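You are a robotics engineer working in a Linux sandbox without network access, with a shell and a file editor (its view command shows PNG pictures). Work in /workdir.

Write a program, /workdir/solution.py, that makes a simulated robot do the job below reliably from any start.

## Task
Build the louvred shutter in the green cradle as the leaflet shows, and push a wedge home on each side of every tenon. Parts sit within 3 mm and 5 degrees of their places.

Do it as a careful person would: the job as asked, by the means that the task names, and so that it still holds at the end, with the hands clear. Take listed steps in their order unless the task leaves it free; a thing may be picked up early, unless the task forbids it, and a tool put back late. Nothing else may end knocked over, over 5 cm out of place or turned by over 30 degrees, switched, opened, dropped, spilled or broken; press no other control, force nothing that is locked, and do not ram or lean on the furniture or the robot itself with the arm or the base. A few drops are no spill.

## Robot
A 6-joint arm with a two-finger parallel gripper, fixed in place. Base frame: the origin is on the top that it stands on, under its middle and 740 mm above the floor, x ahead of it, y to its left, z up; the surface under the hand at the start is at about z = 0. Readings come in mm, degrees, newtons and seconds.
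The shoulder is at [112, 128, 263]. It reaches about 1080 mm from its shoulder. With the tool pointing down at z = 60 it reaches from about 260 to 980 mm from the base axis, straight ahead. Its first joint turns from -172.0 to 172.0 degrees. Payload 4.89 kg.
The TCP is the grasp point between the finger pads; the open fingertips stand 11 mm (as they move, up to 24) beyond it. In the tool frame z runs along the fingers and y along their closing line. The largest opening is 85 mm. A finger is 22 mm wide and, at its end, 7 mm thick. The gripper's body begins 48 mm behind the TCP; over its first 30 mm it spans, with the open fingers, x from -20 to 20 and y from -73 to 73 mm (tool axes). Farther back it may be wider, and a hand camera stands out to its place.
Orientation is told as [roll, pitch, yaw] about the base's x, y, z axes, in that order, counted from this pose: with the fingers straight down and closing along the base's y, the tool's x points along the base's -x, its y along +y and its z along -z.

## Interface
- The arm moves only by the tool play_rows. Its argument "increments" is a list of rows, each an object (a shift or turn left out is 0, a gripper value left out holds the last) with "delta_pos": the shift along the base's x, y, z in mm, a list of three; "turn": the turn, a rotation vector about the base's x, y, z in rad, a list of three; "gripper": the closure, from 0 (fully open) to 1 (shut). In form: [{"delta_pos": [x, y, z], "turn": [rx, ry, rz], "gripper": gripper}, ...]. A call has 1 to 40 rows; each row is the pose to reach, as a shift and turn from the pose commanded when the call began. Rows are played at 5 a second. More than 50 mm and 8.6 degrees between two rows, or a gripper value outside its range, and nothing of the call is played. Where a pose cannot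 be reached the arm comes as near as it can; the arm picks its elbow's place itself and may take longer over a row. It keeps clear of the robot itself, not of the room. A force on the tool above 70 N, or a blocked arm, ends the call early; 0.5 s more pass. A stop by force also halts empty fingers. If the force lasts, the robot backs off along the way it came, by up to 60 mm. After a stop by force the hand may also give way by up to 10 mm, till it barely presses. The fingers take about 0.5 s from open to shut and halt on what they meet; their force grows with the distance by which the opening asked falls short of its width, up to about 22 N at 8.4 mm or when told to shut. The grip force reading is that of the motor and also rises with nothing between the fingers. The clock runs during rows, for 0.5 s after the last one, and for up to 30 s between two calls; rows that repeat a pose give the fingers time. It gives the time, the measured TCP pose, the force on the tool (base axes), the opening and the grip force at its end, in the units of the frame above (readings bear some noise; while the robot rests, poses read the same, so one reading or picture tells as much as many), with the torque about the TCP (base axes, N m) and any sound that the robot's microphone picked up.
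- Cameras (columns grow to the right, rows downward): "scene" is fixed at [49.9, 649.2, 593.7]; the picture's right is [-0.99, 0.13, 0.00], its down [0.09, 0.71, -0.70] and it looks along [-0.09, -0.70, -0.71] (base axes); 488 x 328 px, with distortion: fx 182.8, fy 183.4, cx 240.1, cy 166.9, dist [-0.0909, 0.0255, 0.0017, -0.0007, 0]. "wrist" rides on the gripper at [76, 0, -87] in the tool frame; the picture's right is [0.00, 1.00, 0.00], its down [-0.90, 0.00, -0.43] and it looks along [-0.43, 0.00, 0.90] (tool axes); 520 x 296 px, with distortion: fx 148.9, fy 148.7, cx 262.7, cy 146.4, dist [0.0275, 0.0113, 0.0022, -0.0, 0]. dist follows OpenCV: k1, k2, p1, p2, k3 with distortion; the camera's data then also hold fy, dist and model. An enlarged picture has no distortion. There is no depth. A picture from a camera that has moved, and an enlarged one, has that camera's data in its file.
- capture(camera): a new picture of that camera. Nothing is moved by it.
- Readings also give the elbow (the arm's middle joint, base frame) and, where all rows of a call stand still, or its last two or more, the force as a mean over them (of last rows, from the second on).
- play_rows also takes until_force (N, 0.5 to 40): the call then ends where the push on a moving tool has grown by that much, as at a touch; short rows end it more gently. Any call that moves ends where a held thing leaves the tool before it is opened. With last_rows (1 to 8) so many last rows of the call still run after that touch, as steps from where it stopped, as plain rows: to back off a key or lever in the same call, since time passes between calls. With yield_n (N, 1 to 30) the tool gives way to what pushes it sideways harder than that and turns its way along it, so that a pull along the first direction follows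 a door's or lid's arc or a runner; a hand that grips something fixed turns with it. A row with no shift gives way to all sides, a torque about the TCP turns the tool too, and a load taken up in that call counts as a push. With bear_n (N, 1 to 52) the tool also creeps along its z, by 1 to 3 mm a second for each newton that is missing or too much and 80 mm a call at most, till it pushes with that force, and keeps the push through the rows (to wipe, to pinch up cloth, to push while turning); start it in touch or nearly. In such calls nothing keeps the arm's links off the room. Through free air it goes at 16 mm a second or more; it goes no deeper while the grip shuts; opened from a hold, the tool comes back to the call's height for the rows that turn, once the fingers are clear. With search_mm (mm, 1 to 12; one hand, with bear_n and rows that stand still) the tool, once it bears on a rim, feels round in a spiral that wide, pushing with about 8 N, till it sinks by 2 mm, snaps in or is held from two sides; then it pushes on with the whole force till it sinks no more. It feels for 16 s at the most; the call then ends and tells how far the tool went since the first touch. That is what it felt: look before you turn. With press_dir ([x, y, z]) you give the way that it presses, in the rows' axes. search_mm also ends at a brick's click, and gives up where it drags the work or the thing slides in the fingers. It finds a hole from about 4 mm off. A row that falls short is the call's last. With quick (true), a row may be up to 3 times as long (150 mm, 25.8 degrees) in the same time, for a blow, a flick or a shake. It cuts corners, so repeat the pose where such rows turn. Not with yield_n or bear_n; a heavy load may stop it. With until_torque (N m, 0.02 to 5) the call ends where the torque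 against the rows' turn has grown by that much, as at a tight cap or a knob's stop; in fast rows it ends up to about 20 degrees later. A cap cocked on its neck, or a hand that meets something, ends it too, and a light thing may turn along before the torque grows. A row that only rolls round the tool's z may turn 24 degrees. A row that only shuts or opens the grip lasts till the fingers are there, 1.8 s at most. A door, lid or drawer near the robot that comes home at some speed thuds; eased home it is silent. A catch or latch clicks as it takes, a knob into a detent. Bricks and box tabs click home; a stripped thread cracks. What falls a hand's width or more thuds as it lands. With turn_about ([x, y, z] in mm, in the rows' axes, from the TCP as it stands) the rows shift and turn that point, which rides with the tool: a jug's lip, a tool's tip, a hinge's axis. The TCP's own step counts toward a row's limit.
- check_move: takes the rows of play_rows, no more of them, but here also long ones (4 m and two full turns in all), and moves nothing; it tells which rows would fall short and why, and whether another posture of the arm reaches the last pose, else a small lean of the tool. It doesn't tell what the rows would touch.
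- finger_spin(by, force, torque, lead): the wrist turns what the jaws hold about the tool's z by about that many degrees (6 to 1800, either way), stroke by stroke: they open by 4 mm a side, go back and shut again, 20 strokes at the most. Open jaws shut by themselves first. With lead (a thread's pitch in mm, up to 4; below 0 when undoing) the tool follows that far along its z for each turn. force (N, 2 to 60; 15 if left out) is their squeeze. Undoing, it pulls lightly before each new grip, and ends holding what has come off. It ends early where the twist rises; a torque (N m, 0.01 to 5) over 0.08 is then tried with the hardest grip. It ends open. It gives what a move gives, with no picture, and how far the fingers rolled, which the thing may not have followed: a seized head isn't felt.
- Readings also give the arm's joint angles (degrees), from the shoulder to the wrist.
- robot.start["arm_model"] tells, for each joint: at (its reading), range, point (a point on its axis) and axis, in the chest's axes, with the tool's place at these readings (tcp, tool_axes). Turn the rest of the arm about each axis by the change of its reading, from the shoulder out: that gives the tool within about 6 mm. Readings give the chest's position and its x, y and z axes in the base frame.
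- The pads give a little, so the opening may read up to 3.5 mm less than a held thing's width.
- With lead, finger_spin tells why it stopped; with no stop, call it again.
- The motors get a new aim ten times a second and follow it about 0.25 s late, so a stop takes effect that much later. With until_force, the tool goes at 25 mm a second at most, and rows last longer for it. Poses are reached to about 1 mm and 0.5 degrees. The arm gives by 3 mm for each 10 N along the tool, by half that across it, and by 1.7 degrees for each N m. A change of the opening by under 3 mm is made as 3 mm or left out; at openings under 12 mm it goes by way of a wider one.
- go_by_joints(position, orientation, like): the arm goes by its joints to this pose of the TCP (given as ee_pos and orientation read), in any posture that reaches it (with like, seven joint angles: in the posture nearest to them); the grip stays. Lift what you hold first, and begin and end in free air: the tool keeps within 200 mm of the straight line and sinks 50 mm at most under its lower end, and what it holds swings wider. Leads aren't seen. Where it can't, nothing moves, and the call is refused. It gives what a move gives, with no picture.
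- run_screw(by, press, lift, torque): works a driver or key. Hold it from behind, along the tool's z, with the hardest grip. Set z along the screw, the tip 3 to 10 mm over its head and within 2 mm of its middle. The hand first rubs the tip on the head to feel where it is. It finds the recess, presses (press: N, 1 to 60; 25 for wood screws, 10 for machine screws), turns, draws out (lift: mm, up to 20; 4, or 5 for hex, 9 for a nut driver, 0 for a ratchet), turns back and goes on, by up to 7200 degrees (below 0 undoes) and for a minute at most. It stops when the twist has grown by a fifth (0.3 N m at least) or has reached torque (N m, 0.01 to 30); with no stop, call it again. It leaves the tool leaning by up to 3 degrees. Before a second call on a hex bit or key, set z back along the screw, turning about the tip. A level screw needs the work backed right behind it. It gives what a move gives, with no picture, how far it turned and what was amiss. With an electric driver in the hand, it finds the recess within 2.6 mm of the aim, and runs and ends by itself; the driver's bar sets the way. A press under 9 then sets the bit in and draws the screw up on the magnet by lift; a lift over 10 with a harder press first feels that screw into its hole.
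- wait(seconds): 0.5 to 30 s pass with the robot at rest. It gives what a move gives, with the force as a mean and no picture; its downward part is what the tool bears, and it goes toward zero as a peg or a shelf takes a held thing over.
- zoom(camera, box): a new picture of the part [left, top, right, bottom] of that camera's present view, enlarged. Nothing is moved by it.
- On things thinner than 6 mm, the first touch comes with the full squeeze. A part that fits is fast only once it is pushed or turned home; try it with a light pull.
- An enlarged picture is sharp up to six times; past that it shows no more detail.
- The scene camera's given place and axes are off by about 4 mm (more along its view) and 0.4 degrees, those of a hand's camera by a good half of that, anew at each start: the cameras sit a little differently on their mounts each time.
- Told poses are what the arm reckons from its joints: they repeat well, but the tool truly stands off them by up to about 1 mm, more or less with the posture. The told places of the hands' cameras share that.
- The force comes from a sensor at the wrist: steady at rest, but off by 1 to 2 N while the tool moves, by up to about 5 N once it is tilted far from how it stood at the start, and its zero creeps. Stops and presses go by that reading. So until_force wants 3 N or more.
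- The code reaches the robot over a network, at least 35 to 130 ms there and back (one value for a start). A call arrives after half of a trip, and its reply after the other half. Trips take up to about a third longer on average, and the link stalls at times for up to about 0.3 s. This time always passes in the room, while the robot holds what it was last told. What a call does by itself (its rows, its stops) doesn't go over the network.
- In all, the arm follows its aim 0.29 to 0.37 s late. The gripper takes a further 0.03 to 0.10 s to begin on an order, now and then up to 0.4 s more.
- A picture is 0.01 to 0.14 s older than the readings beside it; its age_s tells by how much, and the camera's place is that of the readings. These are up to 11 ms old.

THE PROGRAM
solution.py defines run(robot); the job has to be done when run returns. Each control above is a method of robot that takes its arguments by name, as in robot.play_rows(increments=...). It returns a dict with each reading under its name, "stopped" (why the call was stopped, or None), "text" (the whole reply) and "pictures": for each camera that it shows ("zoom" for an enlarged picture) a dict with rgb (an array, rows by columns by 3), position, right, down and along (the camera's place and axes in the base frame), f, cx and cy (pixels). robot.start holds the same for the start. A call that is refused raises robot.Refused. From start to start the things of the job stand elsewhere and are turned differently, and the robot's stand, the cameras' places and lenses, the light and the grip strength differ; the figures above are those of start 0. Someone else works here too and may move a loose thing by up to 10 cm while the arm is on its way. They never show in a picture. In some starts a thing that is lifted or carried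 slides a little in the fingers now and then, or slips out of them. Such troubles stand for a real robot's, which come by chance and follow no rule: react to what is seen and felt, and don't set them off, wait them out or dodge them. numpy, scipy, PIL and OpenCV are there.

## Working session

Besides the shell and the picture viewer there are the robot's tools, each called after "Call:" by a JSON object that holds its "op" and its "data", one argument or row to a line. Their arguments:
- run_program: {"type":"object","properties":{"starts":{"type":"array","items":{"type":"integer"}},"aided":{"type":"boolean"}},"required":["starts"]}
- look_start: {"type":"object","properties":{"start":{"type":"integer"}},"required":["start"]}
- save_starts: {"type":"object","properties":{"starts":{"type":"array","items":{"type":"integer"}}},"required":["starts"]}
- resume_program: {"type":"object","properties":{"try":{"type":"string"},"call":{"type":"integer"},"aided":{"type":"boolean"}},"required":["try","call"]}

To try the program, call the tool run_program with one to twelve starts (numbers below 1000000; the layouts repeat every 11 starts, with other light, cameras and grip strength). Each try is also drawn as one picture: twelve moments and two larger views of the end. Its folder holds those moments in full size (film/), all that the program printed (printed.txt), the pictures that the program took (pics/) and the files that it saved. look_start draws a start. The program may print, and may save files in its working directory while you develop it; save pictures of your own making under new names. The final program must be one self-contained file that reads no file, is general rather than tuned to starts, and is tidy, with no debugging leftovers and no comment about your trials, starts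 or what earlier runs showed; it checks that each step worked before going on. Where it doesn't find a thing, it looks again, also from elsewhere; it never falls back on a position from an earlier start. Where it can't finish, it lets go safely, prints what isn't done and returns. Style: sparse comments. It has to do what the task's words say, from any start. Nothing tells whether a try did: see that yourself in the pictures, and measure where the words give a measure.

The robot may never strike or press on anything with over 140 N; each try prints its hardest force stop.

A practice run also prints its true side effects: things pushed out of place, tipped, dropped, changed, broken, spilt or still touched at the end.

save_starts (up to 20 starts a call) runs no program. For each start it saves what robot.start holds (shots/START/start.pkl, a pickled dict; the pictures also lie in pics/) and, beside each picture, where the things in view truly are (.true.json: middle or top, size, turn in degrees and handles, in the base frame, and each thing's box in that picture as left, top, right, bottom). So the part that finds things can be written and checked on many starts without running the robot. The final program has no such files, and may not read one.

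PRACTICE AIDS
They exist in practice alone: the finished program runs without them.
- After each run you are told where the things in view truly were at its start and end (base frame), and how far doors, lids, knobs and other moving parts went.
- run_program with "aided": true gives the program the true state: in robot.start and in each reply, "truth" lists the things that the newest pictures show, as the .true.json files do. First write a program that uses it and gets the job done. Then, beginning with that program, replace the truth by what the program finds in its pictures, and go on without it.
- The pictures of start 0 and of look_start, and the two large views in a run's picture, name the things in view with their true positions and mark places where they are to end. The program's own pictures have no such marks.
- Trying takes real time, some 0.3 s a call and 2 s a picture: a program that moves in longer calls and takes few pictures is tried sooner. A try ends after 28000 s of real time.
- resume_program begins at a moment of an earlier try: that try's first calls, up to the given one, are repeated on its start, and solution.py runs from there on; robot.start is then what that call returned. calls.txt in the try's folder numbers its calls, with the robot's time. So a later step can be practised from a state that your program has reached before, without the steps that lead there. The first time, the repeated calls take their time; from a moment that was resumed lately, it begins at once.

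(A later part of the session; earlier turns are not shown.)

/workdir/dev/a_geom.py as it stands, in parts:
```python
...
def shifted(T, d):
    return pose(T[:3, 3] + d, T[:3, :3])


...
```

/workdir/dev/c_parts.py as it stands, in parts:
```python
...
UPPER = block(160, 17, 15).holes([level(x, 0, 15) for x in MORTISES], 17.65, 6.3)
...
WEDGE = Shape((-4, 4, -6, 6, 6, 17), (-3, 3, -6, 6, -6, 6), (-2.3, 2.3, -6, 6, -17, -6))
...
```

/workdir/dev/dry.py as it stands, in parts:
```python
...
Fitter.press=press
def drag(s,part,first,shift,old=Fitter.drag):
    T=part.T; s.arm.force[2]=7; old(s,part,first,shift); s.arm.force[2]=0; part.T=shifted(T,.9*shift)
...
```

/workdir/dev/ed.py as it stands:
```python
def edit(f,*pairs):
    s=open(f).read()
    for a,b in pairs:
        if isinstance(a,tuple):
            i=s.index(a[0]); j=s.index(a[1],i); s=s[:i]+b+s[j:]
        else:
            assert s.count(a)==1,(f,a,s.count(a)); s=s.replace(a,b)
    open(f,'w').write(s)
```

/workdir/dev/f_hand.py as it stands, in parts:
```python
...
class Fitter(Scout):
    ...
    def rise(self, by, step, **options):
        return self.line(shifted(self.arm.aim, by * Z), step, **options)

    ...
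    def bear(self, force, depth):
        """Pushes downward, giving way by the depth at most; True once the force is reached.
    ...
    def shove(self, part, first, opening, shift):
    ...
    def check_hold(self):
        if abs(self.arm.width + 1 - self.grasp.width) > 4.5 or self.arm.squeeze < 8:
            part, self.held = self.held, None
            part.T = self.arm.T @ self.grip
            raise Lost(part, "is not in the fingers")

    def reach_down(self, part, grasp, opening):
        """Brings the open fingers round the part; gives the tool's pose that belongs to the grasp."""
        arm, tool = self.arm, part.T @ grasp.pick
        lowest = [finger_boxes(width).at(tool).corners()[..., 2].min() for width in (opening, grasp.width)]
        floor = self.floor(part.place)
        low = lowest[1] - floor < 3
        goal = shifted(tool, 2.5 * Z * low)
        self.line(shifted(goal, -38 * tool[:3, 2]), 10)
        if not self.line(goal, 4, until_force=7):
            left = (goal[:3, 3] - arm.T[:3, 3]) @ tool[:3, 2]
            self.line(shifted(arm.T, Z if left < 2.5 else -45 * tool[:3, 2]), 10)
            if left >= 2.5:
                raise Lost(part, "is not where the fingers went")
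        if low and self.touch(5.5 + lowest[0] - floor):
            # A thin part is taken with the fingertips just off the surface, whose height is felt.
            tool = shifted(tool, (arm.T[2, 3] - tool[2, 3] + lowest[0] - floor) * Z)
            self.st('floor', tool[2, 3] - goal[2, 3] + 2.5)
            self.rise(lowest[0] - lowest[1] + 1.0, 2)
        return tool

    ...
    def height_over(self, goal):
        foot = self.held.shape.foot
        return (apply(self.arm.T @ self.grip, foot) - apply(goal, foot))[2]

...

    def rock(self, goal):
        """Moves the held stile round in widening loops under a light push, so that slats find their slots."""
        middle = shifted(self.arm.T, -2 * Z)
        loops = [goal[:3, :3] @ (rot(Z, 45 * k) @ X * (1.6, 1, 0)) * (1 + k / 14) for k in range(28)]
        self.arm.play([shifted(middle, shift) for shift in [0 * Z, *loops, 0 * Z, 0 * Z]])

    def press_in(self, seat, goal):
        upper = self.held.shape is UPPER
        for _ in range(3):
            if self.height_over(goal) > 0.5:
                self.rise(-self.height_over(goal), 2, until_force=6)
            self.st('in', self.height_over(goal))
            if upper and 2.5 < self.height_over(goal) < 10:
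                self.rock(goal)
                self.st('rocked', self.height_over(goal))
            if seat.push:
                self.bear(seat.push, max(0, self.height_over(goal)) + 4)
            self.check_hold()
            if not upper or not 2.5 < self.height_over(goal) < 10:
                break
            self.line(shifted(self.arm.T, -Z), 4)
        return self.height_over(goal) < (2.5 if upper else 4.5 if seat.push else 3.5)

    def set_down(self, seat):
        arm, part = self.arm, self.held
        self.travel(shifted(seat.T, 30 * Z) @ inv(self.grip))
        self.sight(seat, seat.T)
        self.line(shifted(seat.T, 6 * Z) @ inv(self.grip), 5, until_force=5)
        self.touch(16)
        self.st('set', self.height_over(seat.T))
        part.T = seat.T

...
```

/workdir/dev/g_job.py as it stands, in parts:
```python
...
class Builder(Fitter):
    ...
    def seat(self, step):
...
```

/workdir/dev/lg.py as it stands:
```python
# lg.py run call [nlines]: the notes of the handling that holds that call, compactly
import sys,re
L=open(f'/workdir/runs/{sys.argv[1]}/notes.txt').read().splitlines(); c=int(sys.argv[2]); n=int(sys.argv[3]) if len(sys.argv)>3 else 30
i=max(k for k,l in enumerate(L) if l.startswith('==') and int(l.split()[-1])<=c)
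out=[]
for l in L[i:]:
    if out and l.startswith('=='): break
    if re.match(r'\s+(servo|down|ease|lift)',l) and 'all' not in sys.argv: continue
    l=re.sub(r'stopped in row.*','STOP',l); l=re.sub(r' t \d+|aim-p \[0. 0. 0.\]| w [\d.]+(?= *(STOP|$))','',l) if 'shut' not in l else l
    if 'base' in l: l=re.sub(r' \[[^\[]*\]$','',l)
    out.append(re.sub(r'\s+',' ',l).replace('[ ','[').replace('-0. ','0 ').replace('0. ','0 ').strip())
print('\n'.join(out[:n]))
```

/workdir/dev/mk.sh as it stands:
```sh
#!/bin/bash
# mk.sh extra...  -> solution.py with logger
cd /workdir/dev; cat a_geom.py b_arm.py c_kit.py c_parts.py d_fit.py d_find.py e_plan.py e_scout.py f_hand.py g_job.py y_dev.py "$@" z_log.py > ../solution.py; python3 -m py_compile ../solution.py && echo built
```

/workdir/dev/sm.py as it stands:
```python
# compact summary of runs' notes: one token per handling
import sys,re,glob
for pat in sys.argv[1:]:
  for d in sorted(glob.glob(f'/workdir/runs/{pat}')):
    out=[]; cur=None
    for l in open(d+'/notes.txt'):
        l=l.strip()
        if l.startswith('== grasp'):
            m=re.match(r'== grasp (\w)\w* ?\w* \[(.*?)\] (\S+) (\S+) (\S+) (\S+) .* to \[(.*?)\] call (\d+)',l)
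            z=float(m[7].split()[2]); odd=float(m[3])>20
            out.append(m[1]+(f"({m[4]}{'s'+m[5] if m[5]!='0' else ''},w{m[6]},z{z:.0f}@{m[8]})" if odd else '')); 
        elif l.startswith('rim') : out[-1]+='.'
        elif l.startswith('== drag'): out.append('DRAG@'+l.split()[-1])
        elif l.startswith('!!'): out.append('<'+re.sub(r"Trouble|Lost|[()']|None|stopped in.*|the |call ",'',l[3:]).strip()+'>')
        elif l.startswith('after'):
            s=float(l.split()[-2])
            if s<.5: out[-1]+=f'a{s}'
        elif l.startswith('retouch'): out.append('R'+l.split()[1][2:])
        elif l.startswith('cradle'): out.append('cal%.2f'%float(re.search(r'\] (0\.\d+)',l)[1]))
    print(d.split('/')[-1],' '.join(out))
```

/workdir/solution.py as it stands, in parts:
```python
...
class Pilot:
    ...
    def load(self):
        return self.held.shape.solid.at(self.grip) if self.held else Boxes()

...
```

Call:
{"op": "resume_program", "data": {
  "try": "041_start112",
  "call": 397
}}

```text
start 112: the program ran to its end; ended at 701 s after 51 calls; force stops 0; side effects: none; picture: runs/046_start112/film.png
truly, at the start (base frame, mm): lower stile middle [63.0, 428.0, 23.0], turned 47.0 degrees; upper stile middle [25.0, 571.0, 22.0], turned 24.0 degrees; tenoned rail middle [56.0, 285.0, 76.0], turned -43.0 degrees; tenoned rail middle [130.0, 366.0, 76.0], turned -43.0 degrees; tenoned rail middle [205.0, 446.0, 76.0], turned -43.0 degrees; oak slat middle [400.0, -88.0, 64.0], turned -45.0 degrees; oak slat middle [448.0, -136.0, 64.0], turned -45.0 degrees; oak slat middle [456.0, -32.0, 64.0], turned -45.0 degrees; oak slat middle [504.0, -80.0, 64.0], turned -45.0 degrees; oak slat middle [513.0, 25.0, 64.0], turned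 -45.0 degrees; oak slat middle [561.0, -23.0, 64.0], turned -45.0 degrees; oak slat middle [569.0, 81.0, 64.0], turned -45.0 degrees; oak slat middle [617.0, 33.0, 64.0], turned -45.0 degrees; small walnut wedge middle [511.0, -250.0, 25.0], turned -99.0 degrees; small walnut wedge middle [572.0, -175.0, 25.0], turned -63.0 degrees; small walnut wedge middle [631.0, 98.0, 8.0], turned -142.0 degrees
truly, at the end (base frame, mm): lower stile middle [311.0, 183.0, 29.0], turned -45.0 degrees; upper stile middle [310.0, 183.0, 149.0], turned -45.0 degrees; tenoned rail middle [213.0, 281.0, 98.0], turned -45.0 degrees; tenoned rail middle [408.0, 85.0, 98.0], turned -45.0 degrees; tenoned rail middle [311.0, 183.0, 98.0], turned -45.0 degrees; oak slat middle [351.0, 143.0, 86.0], turned 0.0 degrees; oak slat middle [334.0, 160.0, 86.0], turned 0.0 degrees; oak slat middle [270.0, 223.0, 86.0], turned 0.0 degrees; oak slat middle [287.0, 206.0, 86.0], turned 0.0 degrees; oak slat middle [236.0, 257.0, 86.0], turned 0.0 degrees; oak slat middle [253.0, 240.0, 86.0], turned 0.0 degrees; oak slat middle [385.0, 109.0, 86.0], turned 0.0 degrees; oak slat middle [368.0, 126.0, 86.0], turned 0.0 degrees; small walnut wedge middle [511.0, -249.0, 25.0], turned -99.0 degrees; small walnut wedge middle [261.0, -208.0, 17.0], turned 86.0 degrees; small walnut wedge middle [572.0, -174.0, 25.0], turned -63.0 degrees
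True
```

```bash
cd /workdir; cut -c1-150 runs/046_start112/notes.txt | head -50
```

```text
!! Lost('the upper stile is not where it was seen') call 6 None
on shutter [np.float64(0.82), np.float64(0.82), np.float64(0.5)] [ 0.1 -1.5 4.8][ 0.2 -1.7 -0.8]
== grasp upper stile [309. 183. 154.] 0.0 0 0 34 [0. 0. 0.] to [310. 184. 149.] call 11
pre upper stile [-0.3 -0. 0. ][ 0. 0.2 -0.1] 0.85 55
    down  t 643 aim-p [ 0.1 -0.   0.2] F [ 0.4 -0.3  1.3] w 51.9  
    shut  t 645 aim-p [ 0.1 -0.  -0. ] F [ 0.9 -0.1  2.1] w 33.9  
    lift  t 647 aim-p [ 0.2 -0.   0.2] F [ 0.6  0.2 -1. ] w 33.9  
  held [ 0.4 0.2 -0. ][-0. -0.1 0.2] 0.81 32 slid [ 0.4 0.2 -0. ][-0. -0.1 0.2] 0.81
  base [ 0. -1. 0.][ 0. 0. -0.] 0.85 46
  held [1.4 0.1 0. ][-0. 0. 0.2] 0.83 32 slid [1.2 0.2 0.9][-0. -0.8 0.2] 0.83
  base [ 0. -0.9 0. ][ 0. 0. -0.] 0.85 46
  servo [0.08 0.42 0.41] 0.06 0.4
  servo [-0.02  0.52 -0.09] -0.14 0.42
  servo [-0.42 -0.38  0.01] -0.14 0.42
  servo [ 0.08  0.32 -0.09] -0.04 0.4
    rim h=-1.4 t 660 aim-p [0. 0. 0.] F [ 0.7 -0.4  0.1] w 33.9 stopped in row 7: the force on the tool  
  held [ 0.6 0.2 -0. ][0. 0.1 0.1] 0.84 32 slid [0.4 0.2 0.6][ 0. -0.5 0.1] 0.84
  base [ 0. -0.8 0. ][ 0. 0. -0.] 0.85 47
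  servo [-0.56  0.12 -0.4 ] 0.07 0.15
  servo [ 1.14 -0.08 -0.3 ] 0.07 0.15
  servo [-0.42 -0.02  0.5 ] 0.07 0.15
  servo [0.14 0.02 0.1 ] -0.03 0.14
    rim h=-5.9 t 669 aim-p [-0.1  0.  -0.1] F [ 0.4 -0.3 -0.4] w 33.9  
    in h=0.3 t 672 aim-p [-0.4  0.2 -0.4] F [ 0.5 -0.3  1.3] w 33.9  
    bear [-0.1 -0.1] h=0.1 t 674 aim-p [-0.8 -0.  -5.3] F [-1.4  1.2 12.3] w 33.9  
    bear [0.2 0.2] h=0.3 t 675 aim-p [-1.4 -0.5 -9.3] F [-1.6 -0.8 23.2] w 33.9  
    bear [0.2 0.3] h=0.6 t 676 aim-p [ -1.7  -0.9 -11. ] F [-3.3  2.3 29. ] w 33.9  
    ease  t 678 aim-p [-0.6  0.2  0. ] F [ 0.8  0.5 -0.9] w 33.9  
after [ 0.5 -0.3 0. ][ 0. 0. -0.2] 0.85 58
stile [ 0.3 -1.4 149. ][ 0. 0. -0.1] 0.83
    touch h=-0.6 t 692 aim-p [0. 0. 0.] F [0.4 0.2 1.2] w 0.0 stopped in row 18: the force on the tool 
    touch h=-0.0 t 700 aim-p [0. 0. 0.] F [0.7 0.9 1.2] w 0.0 stopped in row 17: the force on the tool 
```

```bash
cd /workdir/dev; python3 - <<'E'
from ed import edit
edit('f_hand.py',
(('    def rock(self','    def set_down'),'''    def press_in(self, seat, goal):
        if self.height_over(goal) > 0.5:
            self.rise(-self.height_over(goal), 2, until_force=6)
        self.st('in', self.height_over(goal))
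        if seat.push:
            self.bear(seat.push, max(0, self.height_over(goal)) + 4)
        self.check_hold()
        return self.height_over(goal) < {UPPER: 2.5, WEDGE: 3.5}.get(self.held.shape, 4.5)

'''))
edit('dry.py',
(('def drag(','def reach'),'''def shove(s,part,first,o,shift,old=Fitter.shove):
    T=part.T; old(s,part,first,o,shift); part.T=shifted(T,.9*shift)
Fitter.shove=shove
'''))
E
./mk.sh; cat lib.py | head -12; time OMP_NUM_THREADS=1 timeout 560 python3 dry.py | cut -c1-260
```

```text
built
# offline helper: from lib import *
import sys,os; sys.path.insert(0,'/workdir/dev')
from dbg import *
for _f in ('a_geom','b_arm','c_kit','c_parts','d_fit','d_find','e_plan','e_scout','f_hand','g_job'):
    if os.path.exists(f'/workdir/dev/{_f}.py'): exec(compile(open(f'/workdir/dev/{_f}.py').read(),f'/workdir/dev/{_f}.py','exec'))
class FakeArm:
    def __init__(s): s.mount=np.eye(4); s.width=85.; s.q=np.array([0,0,90,90,90,0.])
def loadpic(path,arm):
    d=json.load(open(path+'.json')); d['rgb']=np.array(Image.open(path+'.png').convert('RGB'))
    return Picture(d,arm)
def runpics(run,arm=None):
    """{file number: Picture}; .reading = last reply with a pose"""
0 done 19 rows 2023 23s 
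1 done 19 rows 2471 50s HIT wedge [line, shove, shove] [ 232. -179.   32.] | HIT wedge [line, shove, shove] [ 234. -182.   32.] | HIT wedge [line, shove, shove] [ 236. -185.   32.] | HIT wedge [line, shove, shove] [ 238. -189.   32.] | HIT wedge [line, shove, 
2 done 19 rows 2202 29s 
3 done 18 rows 1926 25s ran out
4 done 17 rows 1907 16s ran out
5 done 19 rows 2048 24s 
6 done 19 rows 2332 32s HIT wedge [line, shove, shove] [261. -76.  45.] | HIT wedge [line, shove, shove] [258. -74.  45.] | HIT wedge [line, shove, shove] [255. -71.  45.] | HIT wedge [line, shove, shove] [252. -68.  45.]
7 done 19 rows 2144 22s 
8 done 19 rows 2622 38s 
9 done 18 rows 1816 21s ran out
10 done 19 rows 2194 33s 
real	2m49.324s
user	5m13.349s
sys	0m0.094s
```

```bash
cd /workdir/dev; python3 -c "
import pickle
W=pickle.load(open('worlds.pkl','rb'))
print([sum(k=='WEDGE' for k,T in W[n]) for n in range(11)])"; tail -c 300 ../solution.py
```

```text
[6, 6, 6, 5, 4, 6, 6, 6, 6, 5, 6]
_read=Arm.read
def _rd(s,r):
    _read(s,r); s.time=r.get('time_s'); t=r.get('text',''); i=t.lower().find('sound'); s.sound=t[i:i+60] if i>=0 else ''
Arm.read=_rd
_run=run
def run(robot):
    global LOG
    LOG=r=_Logged(robot)
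    try: _run(r)
    finally: _pickle.dump(r._log,open('log.pkl','wb'))
```

Call:
{"op": "run_program", "data": {
  "starts": [116,117,118,119,120,121]
}}

```text
start 116: the program ran to its end; ended at 1114 s after 681 calls; force stops 0; side effects: none; picture: runs/047_start116/film.png
truly, at the start (base frame, mm): lower stile middle [827.0, 387.0, 23.0], turned -41.0 degrees; upper stile middle [876.0, 442.0, 23.0], turned -41.0 degrees; tenoned rail middle [684.0, 390.0, 76.0], turned -131.0 degrees; tenoned rail middle [766.0, 318.0, 76.0], turned -131.0 degrees; tenoned rail middle [848.0, 245.0, 76.0], turned -131.0 degrees; oak slat middle [322.0, 17.0, 64.0], turned -134.0 degrees; oak slat middle [275.0, -33.0, 64.0], turned -134.0 degrees; oak slat middle [380.0, -39.0, 64.0], turned -134.0 degrees; oak slat middle [333.0, -88.0, 64.0], turned -134.0 degrees; oak slat middle [438.0, -94.0, 64.0], turned -134.0 degrees; oak slat middle [391.0, -143.0, 64.0], turned -134.0 degrees; oak slat middle [496.0, -149.0, 64.0], turned -134.0 degrees; oak slat middle [449.0, -198.0, 64.0], turned -134.0 degrees; small walnut wedge middle [263.0, -87.0, 11.0], turned -42.0 degrees; small walnut wedge middle [436.0, -268.0, 25.0], turned -50.0 degrees; small walnut wedge middle [421.0, -222.0, 25.0], turned -67.0 degrees
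truly, at the end (base frame, mm): lower stile middle [609.0, 113.0, 29.0], turned -135.0 degrees; upper stile middle [609.0, 113.0, 149.0], turned -135.0 degrees; tenoned rail middle [511.0, 16.0, 98.0], turned -135.0 degrees; tenoned rail middle [609.0, 113.0, 98.0], turned -135.0 degrees; tenoned rail middle [707.0, 211.0, 98.0], turned -135.0 degrees; oak slat middle [666.0, 171.0, 86.0], turned 90.0 degrees; oak slat middle [683.0, 187.0, 86.0], turned -90.0 degrees; oak slat middle [535.0, 39.0, 86.0], turned -90.0 degrees; oak slat middle [585.0, 90.0, 86.0], turned -90.0 degrees; oak slat middle [551.0, 56.0, 86.0], turned -90.0 degrees; oak slat middle [632.0, 136.0, 86.0], turned -90.0 degrees; oak slat middle [569.0, 73.0, 86.0], turned -90.0 degrees; oak slat middle [649.0, 153.0, 86.0], turned -90.0 degrees; small walnut wedge middle [697.0, 201.0, 163.0], turned 47.0 degrees; small walnut wedge middle [521.0, 25.0, 163.0], turned 45.0 degrees; small walnut wedge middle [716.0, 220.0, 163.0], turned 46.0 degrees
The shutter is built and wedged.

start 117: the program ran to its end; ended at 1125 s after 665 calls; force stops 0; side effects: none; picture: runs/047_start117/film.png
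truly, at the start (base frame, mm): lower stile middle [832.0, 387.0, 23.0], turned -53.0 degrees; upper stile middle [891.0, 431.0, 23.0], turned -53.0 degrees; tenoned rail middle [692.0, 419.0, 76.0], turned -143.0 degrees; tenoned rail middle [759.0, 331.0, 76.0], turned -143.0 degrees; tenoned rail middle [959.0, 205.0, 17.0], turned -122.0 degrees; oak slat middle [336.0, 25.0, 64.0], turned -135.0 degrees; oak slat middle [288.0, -23.0, 64.0], turned -135.0 degrees; oak slat middle [392.0, -32.0, 64.0], turned -135.0 degrees; oak slat middle [344.0, -80.0, 64.0], turned -135.0 degrees; oak slat middle [449.0, -88.0, 64.0], turned -135.0 degrees; oak slat middle [401.0, -136.0, 64.0], turned -135.0 degrees; oak slat middle [506.0, -145.0, 64.0], turned -135.0 degrees; oak slat middle [457.0, -193.0, 64.0], turned -135.0 degrees; small walnut wedge middle [357.0, -237.0, 25.0], turned -122.0 degrees; small walnut wedge middle [487.0, -219.0, 25.0], turned 63.0 degrees; small walnut wedge middle [346.0, -275.0, 17.0], turned 92.0 degrees
truly, at the end (base frame, mm): lower stile middle [609.0, 113.0, 29.0], turned -135.0 degrees; upper stile middle [609.0, 113.0, 149.0], turned -135.0 degrees; tenoned rail middle [707.0, 211.0, 98.0], turned -135.0 degrees; tenoned rail middle [609.0, 113.0, 98.0], turned -135.0 degrees; tenoned rail middle [511.0, 16.0, 98.0], turned -135.0 degrees; oak slat middle [666.0, 170.0, 86.0], turned 90.0 degrees; oak slat middle [683.0, 187.0, 86.0], turned -90.0 degrees; oak slat middle [535.0, 39.0, 86.0], turned -90.0 degrees; oak slat middle [585.0, 90.0, 86.0], turned -90.0 degrees; oak slat middle [551.0, 56.0, 86.0], turned -90.0 degrees; oak slat middle [649.0, 154.0, 86.0], turned -90.0 degrees; oak slat middle [568.0, 73.0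, 86.0], turned -90.0 degrees; oak slat middle [632.0, 137.0, 86.0], turned -90.0 degrees; small walnut wedge middle [697.0, 201.0, 163.0], turned 45.0 degrees; small walnut wedge middle [716.0, 221.0, 163.0], turned 45.0 degrees; small walnut wedge middle [619.0, 123.0, 163.0], turned -135.0 degrees
The shutter is built and wedged.

start 118: the program ran to its end; ended at 1209 s after 714 calls; force stops 0; side effects: none; picture: runs/047_start118/film.png
truly, at the start (base frame, mm): lower stile middle [39.0, 346.0, 23.0], turned 44.0 degrees; upper stile middle [31.0, 480.0, 23.0], turned 46.0 degrees; tenoned rail middle [24.0, 203.0, 76.0], turned -46.0 degrees; tenoned rail middle [103.0, 280.0, 76.0], turned -46.0 degrees; tenoned rail middle [253.0, 462.0, 17.0], turned 95.0 degrees; oak slat middle [400.0, -159.0, 64.0], turned -45.0 degrees; oak slat middle [448.0, -207.0, 64.0], turned -45.0 degrees; oak slat middle [456.0, -102.0, 64.0], turned -45.0 degrees; oak slat middle [504.0, -151.0, 64.0], turned -45.0 degrees; oak slat middle [513.0, -46.0, 64.0], turned -45.0 degrees; oak slat middle [561.0, -94.0, 64.0], turned -45.0 degrees; oak slat middle [569.0, 11.0, 64.0], turned -45.0 degrees; oak slat middle [617.0, -37.0, 64.0], turned -45.0 degrees; small walnut wedge middle [225.0, -274.0, 17.0], turned -7.0 degrees; small walnut wedge middle [738.0, -125.0, 3.0], turned 109.0 degrees; louvred shutter leaflet middle [501.0, 319.0, 133.0], turned -45.0 degrees
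truly, at the end (base frame, mm): lower stile middle [312.0, 113.0, 29.0], turned -45.0 degrees; upper stile middle [312.0, 113.0, 149.0], turned -45.0 degrees; tenoned rail middle [312.0, 113.0, 98.0], turned 135.0 degrees; tenoned rail middle [214.0, 211.0, 98.0], turned 135.0 degrees; tenoned rail middle [410.0, 16.0, 98.0], turned 135.0 degrees; oak slat middle [335.0, 90.0, 86.0], turned 0.0 degrees; oak slat middle [288.0, 136.0, 86.0], turned 0.0 degrees; oak slat middle [352.0, 73.0, 86.0], turned 0.0 degrees; oak slat middle [272.0, 154.0, 86.0], turned 0.0 degrees; oak slat middle [386.0, 39.0, 86.0], turned 0.0 degrees; oak slat middle [369.0, 56.0, 86.0], turned 0.0 degrees; oak slat middle [255.0, 170.0, 86.0], turned 0.0 degrees; oak slat middle [238.0, 188.0, 86.0], turned 0.0 degrees; small walnut wedge middle [225.0, 200.0, 163.0], turned 135.0 degrees; small walnut wedge middle [205.0, 220.0, 163.0], turned 135.0 degrees; small walnut wedge middle [322.0, 103.0, 163.0], turned 135.0 degrees
The shutter is built and wedged.

start 119: the program ran to its end; ended at 974 s after 648 calls; force stops 0; side effects: none; picture: runs/047_start119/film.png
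truly, at the start (base frame, mm): lower stile middle [136.0, 344.0, 23.0], turned 49.0 degrees; upper stile middle [80.0, 392.0, 23.0], turned 49.0 degrees; tenoned rail middle [133.0, 200.0, 76.0], turned -41.0 degrees; tenoned rail middle [205.0, 283.0, 76.0], turned -41.0 degrees; tenoned rail middle [295.0, 421.0, 75.0], turned -45.0 degrees; oak slat middle [470.0, -159.0, 64.0], turned -45.0 degrees; oak slat middle [518.0, -207.0, 64.0], turned -45.0 degrees; oak slat middle [527.0, -103.0, 64.0], turned -45.0 degrees; oak slat middle [575.0, -151.0, 64.0], turned -45.0 degrees; oak slat middle [583.0, -46.0, 64.0], turned -45.0 degrees; oak slat middle [631.0, -94.0, 64.0], turned -45.0 degrees; oak slat middle [640.0, 11.0, 64.0], turned -45.0 degrees; oak slat middle [688.0, -37.0, 64.0], turned -45.0 degrees; small walnut wedge middle [436.0, -291.0, 17.0], turned -137.0 degrees; small walnut wedge middle [585.0, -286.0, 25.0], turned 89.0 degrees; small walnut wedge middle [734.0, -139.0, 25.0], turned 38.0 degrees
truly, at the end (base frame, mm): lower stile middle [382.0, 113.0, 29.0], turned -45.0 degrees; upper stile middle [383.0, 113.0, 149.0], turned -45.0 degrees; tenoned rail middle [480.0, 15.0, 98.0], turned 135.0 degrees; tenoned rail middle [285.0, 211.0, 98.0], turned -45.0 degrees; tenoned rail middle [383.0, 113.0, 98.0], turned -45.0 degrees; oak slat middle [325.0, 170.0, 86.0], turned 0.0 degrees; oak slat middle [342.0, 154.0, 86.0], turned 0.0 degrees; oak slat middle [359.0, 136.0, 86.0], turned 0.0 degrees; oak slat middle [308.0, 187.0, 86.0], turned 0.0 degrees; oak slat middle [423.0, 73.0, 86.0], turned 0.0 degrees; oak slat middle [406.0, 90.0, 86.0], turned 0.0 degrees; oak slat middle [457.0, 39.0, 86.0], turned 0.0 degrees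; oak slat middle [440.0, 56.0, 86.0], turned 0.0 degrees; small walnut wedge middle [373.0, 123.0, 163.0], turned -45.0 degrees; small walnut wedge middle [275.0, 220.0, 163.0], turned 135.0 degrees; small walnut wedge middle [471.0, 25.0, 163.0], turned -45.0 degrees
The shutter is built and wedged.

start 120: the program ran to its end; ended at 1100 s after 631 calls; force stops 0; side effects: none; picture: runs/047_start120/film.png
truly, at the start (base frame, mm): lower stile middle [823.0, 377.0, 23.0], turned -42.0 degrees; upper stile middle [872.0, 432.0, 23.0], turned -42.0 degrees; tenoned rail middle [679.0, 382.0, 76.0], turned -132.0 degrees; tenoned rail middle [761.0, 308.0, 76.0], turned -132.0 degrees; tenoned rail middle [843.0, 235.0, 76.0], turned -132.0 degrees; oak slat middle [336.0, 25.0, 64.0], turned -135.0 degrees; oak slat middle [288.0, -23.0, 64.0], turned -135.0 degrees; oak slat middle [392.0, -32.0, 64.0], turned -135.0 degrees; oak slat middle [344.0, -80.0, 64.0], turned -135.0 degrees; oak slat middle [449.0, -88.0, 64.0], turned -135.0 degrees; oak slat middle [401.0, -136.0, 64.0], turned -135.0 degrees; oak slat middle [506.0, -145.0, 64.0], turned -135.0 degrees; oak slat middle [457.0, -193.0, 64.0], turned -135.0 degrees; small walnut wedge middle [291.0, -93.0, 25.0], turned -66.0 degrees; small walnut wedge middle [301.0, 119.0, 17.0], turned 25.0 degrees; small walnut wedge middle [282.0, -211.0, 17.0], turned 164.0 degrees
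truly, at the end (base frame, mm): lower stile middle [609.0, 113.0, 29.0], turned -135.0 degrees; upper stile middle [609.0, 113.0, 149.0], turned -135.0 degrees; tenoned rail middle [512.0, 16.0, 98.0], turned -135.0 degrees; tenoned rail middle [609.0, 113.0, 98.0], turned -135.0 degrees; tenoned rail middle [707.0, 211.0, 98.0], turned -135.0 degrees; oak slat middle [535.0, 39.0, 86.0], turned 90.0 degrees; oak slat middle [683.0, 187.0, 86.0], turned -90.0 degrees; oak slat middle [552.0, 56.0, 86.0], turned -90.0 degrees; oak slat middle [666.0, 170.0, 86.0], turned -90.0 degrees; oak slat middle [569.0, 73.0, 86.0], turned -90.0 degrees; oak slat middle [649.0, 153.0, 86.0], turned -90.0 degrees; oak slat middle [586.0, 90.0, 86.0], turned -90.0 degrees; oak slat middle [632.0, 136.0, 86.0], turned -90.0 degrees; small walnut wedge middle [717.0, 221.0, 163.0], turned 45.0 degrees; small walnut wedge middle [697.0, 201.0, 163.0], turned 45.0 degrees; small walnut wedge middle [600.0, 103.0, 163.0], turned -135.0 degrees
The shutter is built and wedged.

start 121: the program ran to its end; ended at 997 s after 607 calls; force stops 0; side effects: none; picture: runs/047_start121/film.png
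truly, at the start (base frame, mm): lower stile middle [55.0, 393.0, 23.0], turned 45.0 degrees; upper stile middle [23.0, 533.0, 22.0], turned 52.0 degrees; tenoned rail middle [44.0, 250.0, 76.0], turned -45.0 degrees; tenoned rail middle [121.0, 329.0, 76.0], turned -45.0 degrees; tenoned rail middle [238.0, 490.0, 67.0], turned -174.0 degrees; oak slat middle [407.0, -85.0, 64.0], turned -48.0 degrees; oak slat middle [453.0, -135.0, 64.0], turned -48.0 degrees; oak slat middle [466.0, -31.0, 64.0], turned -48.0 degrees; oak slat middle [512.0, -81.0, 64.0], turned -48.0 degrees; oak slat middle [526.0, 23.0, 64.0], turned -48.0 degrees; oak slat middle [571.0, -27.0, 64.0], turned -48.0 degrees; oak slat middle [585.0, 77.0, 64.0], turned -48.0 degrees; oak slat middle [631.0, 26.0, 64.0], turned -48.0 degrees; small walnut wedge middle [538.0, -217.0, 25.0], turned -63.0 degrees; small walnut wedge middle [629.0, 79.0, 25.0], turned 155.0 degrees; small walnut wedge middle [567.0, -170.0, 25.0], turned -176.0 degrees
truly, at the end (base frame, mm): lower stile middle [312.0, 184.0, 29.0], turned -45.0 degrees; upper stile middle [312.0, 183.0, 149.0], turned -45.0 degrees; tenoned rail middle [214.0, 281.0, 98.0], turned -45.0 degrees; tenoned rail middle [410.0, 86.0, 98.0], turned -45.0 degrees; tenoned rail middle [312.0, 184.0, 98.0], turned 135.0 degrees; oak slat middle [288.0, 207.0, 86.0], turned 0.0 degrees; oak slat middle [254.0, 241.0, 86.0], turned 0.0 degrees; oak slat middle [271.0, 224.0, 86.0], turned 0.0 degrees; oak slat middle [352.0, 143.0, 86.0], turned 0.0 degrees; oak slat middle [237.0, 258.0, 86.0], turned 0.0 degrees; oak slat middle [386.0, 109.0, 86.0], turned 0.0 degrees; oak slat middle [369.0, 127.0, 86.0], turned 0.0 degrees;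 small walnut wedge middle [400.0, 96.0, 163.0], turned -45.0 degrees; small walnut wedge middle [322.0, 174.0, 163.0], turned -45.0 degrees; small walnut wedge middle [302.0, 193.0, 163.0], turned 135.0 degrees; small walnut wedge middle [420.0, 77.0, 163.0], turned 135.0 degrees
The shutter is built and wedged.
```

```bash
cd /workdir; python3 dev/sm.py '047*'; ls runs/047_start116/film | tail -4; python3 -c "
from PIL import Image
im=Image.open('runs/047_start116/film.png'); print(im.size)"
```

```text
047_start116 cal0.77 l. s. s. s. s. s. s. s. s. r.. r. r. u. w. w. w. w. w. DRAG@518 w(130s0.0,w11.6,z3@534) w(38s0.0,w11.6,z28@555).. w. R-0.8 R-0.5 R-0.7 R-0.7 R-0.7 R-0.9
047_start117 cal0.81 l. s. s. s. s. s. s. s. s. r <rail is not in fingers 268> <rail is not recognised 282> r. r. r(-90,w36,z17@356) r(-35s0.0,w20,z98@375). u. w(-45,w8.6,z170@466). w. w. w. w. w. R-1.0 R-1.0 R-0.9 R-1.2 R-1.1 R-0.8
047_start118 cal0.79 l. s. s. s. s. s. s. s. s. r. r. r(-90,w36,z17@311) r(-38,w36,z66@330) r. u. w. w.. w. w. w(72s0.0,w11.6,z3@536) w(45s0.0,w11.6,z170@557). w(0s0.0,w34,z3@579) w(52s0.0,w11.6,z28@600). w. R-0.6 R-0.8 R-0.5 R-0.4 R-0.3 R-0.2
047_start119 cal0.80 l. s. s. s. s. s. s. s. s. r. r. r. u.. <wedge is not where it was seen 400> w. w. w. w. w. w. R-0.7 R-0.6 R-1.0 R-0.6 R-1.0 R-0.9
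047_start120 cal0.80 l. s. s. s. s. s. s. s. s. r. r. r. u. w. w. w. w. w. w(-110s0.0,w11.6,z3@515) w(-38s0.0,w11.6,z170@536). R-0.6 R-0.5 R-0.7 R-0.6 R-0.7 R-0.6
047_start121 cal0.78 l.... s. s. s. s. s. s. s. s. r. r. r. u. R0.1 w. w. w. w. w. w. R-0.8 R-1.0 R-0.4 R-0.5 R-0.5 R-0.4
08_598s.png
09_824s.png
10_973s.png
11_1114s.png
(1280, 1000)
```

View /workdir/runs/047_start118/film.png

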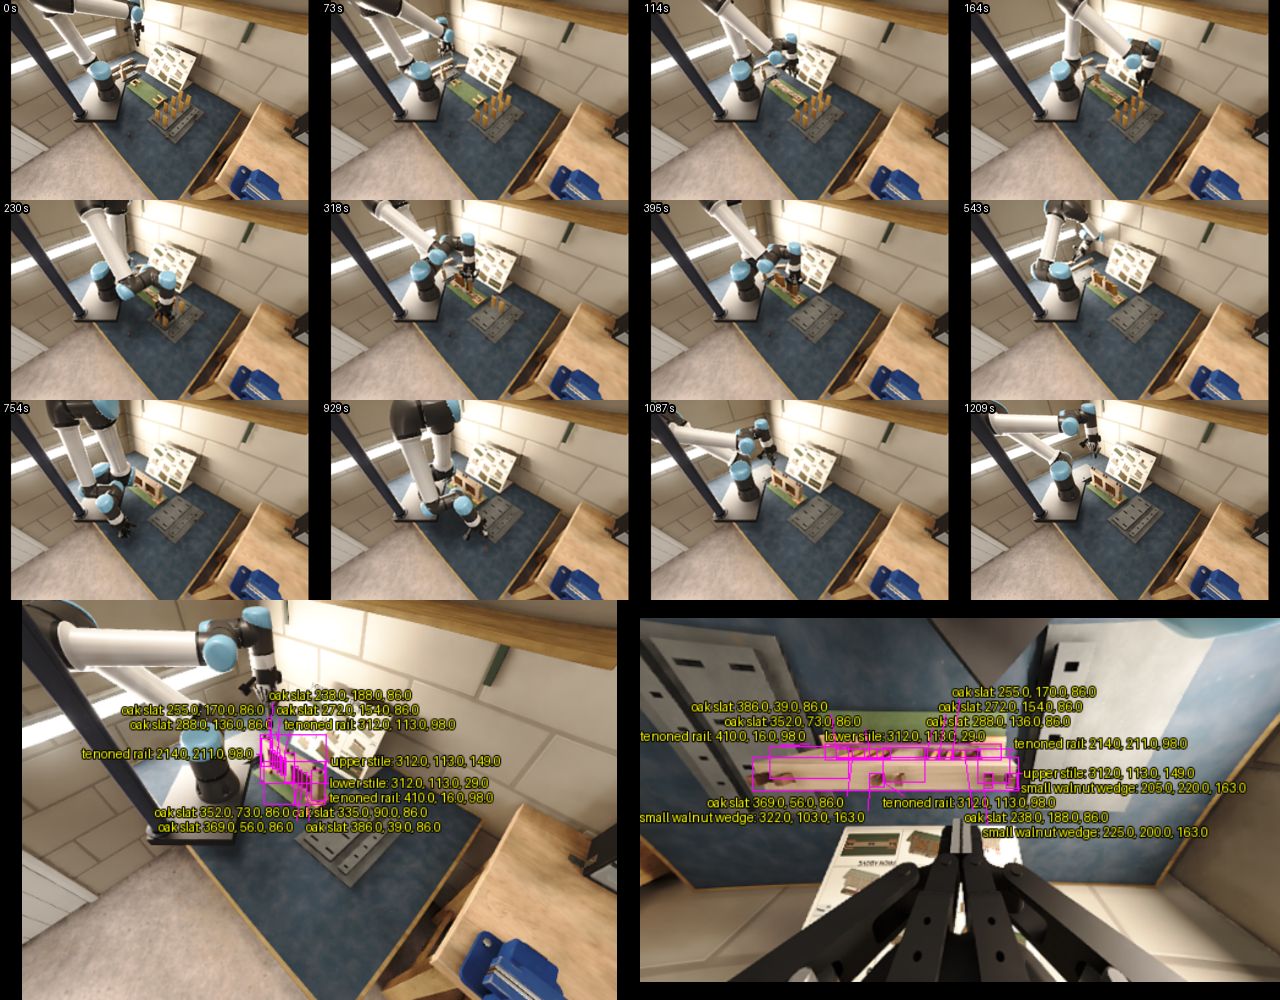

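```bash
cd /workdir; python3 dev/lg.py 047_start121 45 44 all | cut -c1-110; python3 dev/lg.py 047_start117 266 12 all | cut -c1-140; grep -A8 "call 268" runs/047_start117/notes.txt | cut -c1-170
```

```text
== grasp lower stile [55. 394. 23.] 0.0 0 0 34 [0 0 0.] to [311. 185. 29.] call 41
pre lower stile [0 0.1 0 ][0 0.1 0 ] 0.86 129
down aim-p [0.2 0.2 -0.4] F [0 0.2 1. ]
shut t 83 aim-p [0.1 0.2 -0.2] F [0.1 -0.5 0.7] w 34.0
lift aim-p [0.3 0.6 -0.2] F [-0.1 0.4 -1.6]
held [-0.2 0.2 0 ][-0.1 0.2 -0.1] 0.86 107 slid [-0.1 0.2 0.2][-0.1 0 -0.1] 0.86
base [0 0 0.][0 0 -0.1] 0.78 64
held [-0.2 0.2 0 ][0 0.3 -0.1] 0.86 107 slid [-0.1 0.2 0.3][0 0.1 -0.1] 0.86
base [0 0.1 0 ][0 0 -0.1] 0.78 59
servo [0.54 0.58 -0.01] -0.14 0.27
servo [-0.16 -0.22 -0.01] -0.14 0.27
rim h=-2.7 F [-0.3 0.3 -1.4] STOP
held [-0.2 0.2 0 ][0 0.5 -0.1] 0.85 108 slid [-0.1 0.2 0.3][0 0.3 0 ] 0.85
base [0 0.3 0 ][0 0 -0.2] 0.76 58
servo [-0.08 0.36 0.09] 0.31 0.34
servo [0.12 0.36 -0.01] -0.19 0.23
servo [0.32 0.06 0.59] 0.11 0.17
rim h=-2.4 F [0.7 -0.9 0.6] STOP
held [-0.2 0.2 0 ][0 0.7 0 ] 0.86 108 slid [-0.1 0.2 0.4][0 0.4 0 ] 0.85
base [0 -0.1 0 ][0 0 -0.1] 0.76 56
servo [-0.28 0.11 0.19] -0.1 0.34
servo [-0.28 -0.19 0.19] -0.0 0.33
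rim h=-3.6 F [0.1 0.3 -1.3] STOP
held [-0.2 0.3 0 ][0 1.3 0 ] 0.85 108 slid [-0.1 0.3 0.2][0 1.2 0 ] 0.85
base [0 0.2 0 ][0 0 -0.1] 0.78 55
servo [0.03 0.12 -0.42] 0.36 0.55
servo [-0.47 0.12 -0.72] 0.06 0.42
servo [-0.17 0.12 0.28] 0.06 0.42
rim h=-6.0 aim-p [0 0.1 0 ] F [-0.4 0.4 -0.1]
in h=7.0 F [0.1 -0.3 -0.3] STOP
bear [-0.1 0.1] h=3.6 aim-p [0.1 -0.1 -0.5] F [0.9 -0.2 1. ]
bear [0 -0.6] h=7.2 aim-p [0.1 0.5 -0.6] F [-0.7 1.2 0.7]
bear [-0.1 -0.1] h=9.2 aim-p [0.2 0.4 -2.3] F [-8.4 0 26.7]
ease aim-p [0.3 0.5 0.2] F [-0.1 0.1 -1.2]
after [0.4 0 0 ][0 0 0.1] 0.87 126
stile [0.3 -0.4 29. ][0 0 0.1] 0.87
-- state 83 done 1
== grasp rail [759. 330 76.] 0.0 0 0 34 [0 0 22.] to [705. 210 98.] call 260
pre rail [0.3 0.1 -0.2][0 0 -0.2] 0.73 158
down aim-p [-0.4 0.1 0.5] F [0.1 0.5 -0.1]
shut t 439 aim-p [0 0.2 0.2] F [0.8 1.1 -0.6] w 34.0
lift aim-p [0.2 0.3 0.6] F [0 0.4 -1.2]
!! Lost('the rail is not in the fingers') call 268 STOP
hunt rail 0.73 [755.7 330.2 74.6][2.4 3.3 41.3]
inspect rail 0.75 ['0.23+0.60', '0.23+0.65', '0.23+0.55', '0.22+0.69'] [756.1 333.1 89.3][-7.2 0.3 15.7] tilt 7.2
!! Lost('the rail is not recognised') call 282 None
hunt rail 0.55 [764.4 328.3 76.2][0.7 -0.9 131.7]
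inspect rail 0.81 ['0.38+0.68', '0.76+0.82', '0.33+0.61', '0.39+0.73'] [758.3 329.7 75.5][-0.1 0.2 37.2] tilt 0.2
!! Lost('the rail is not in the fingers') call 268 stopped in row 3: the held thing left the tool; the commanded pose is now the measured one
hunt rail 0.73 [755.7 330.2 74.6][ 2.4 3.3 41.3]
inspect rail 0.75 ['0.23+0.60', '0.23+0.65', '0.23+0.55', '0.22+0.69'] [756.1 333.1 89.3][-7.2 0.3 15.7] tilt 7.2
!! Lost('the rail is not recognised') call 282 None
hunt rail 0.55 [764.4 328.3 76.2][ 0.7 -0.9 131.7]
inspect rail 0.81 ['0.38+0.68', '0.76+0.82', '0.33+0.61', '0.39+0.73'] [758.3 329.7 75.5][-0.1 0.2 37.2] tilt 0.2
== grasp rail [692. 417.  76.] 0.0 0 0 34 [ 0.  0. 22.] to [705. 210.  98.] call 296
pre rail [-0.2 0.3 -0.1][ 0. -0. -0.2] 0.73 158
    down  t 486 aim-p [-0.1  0.2  0.5] F [0.7 0.5 0. ] w 52.0  
```

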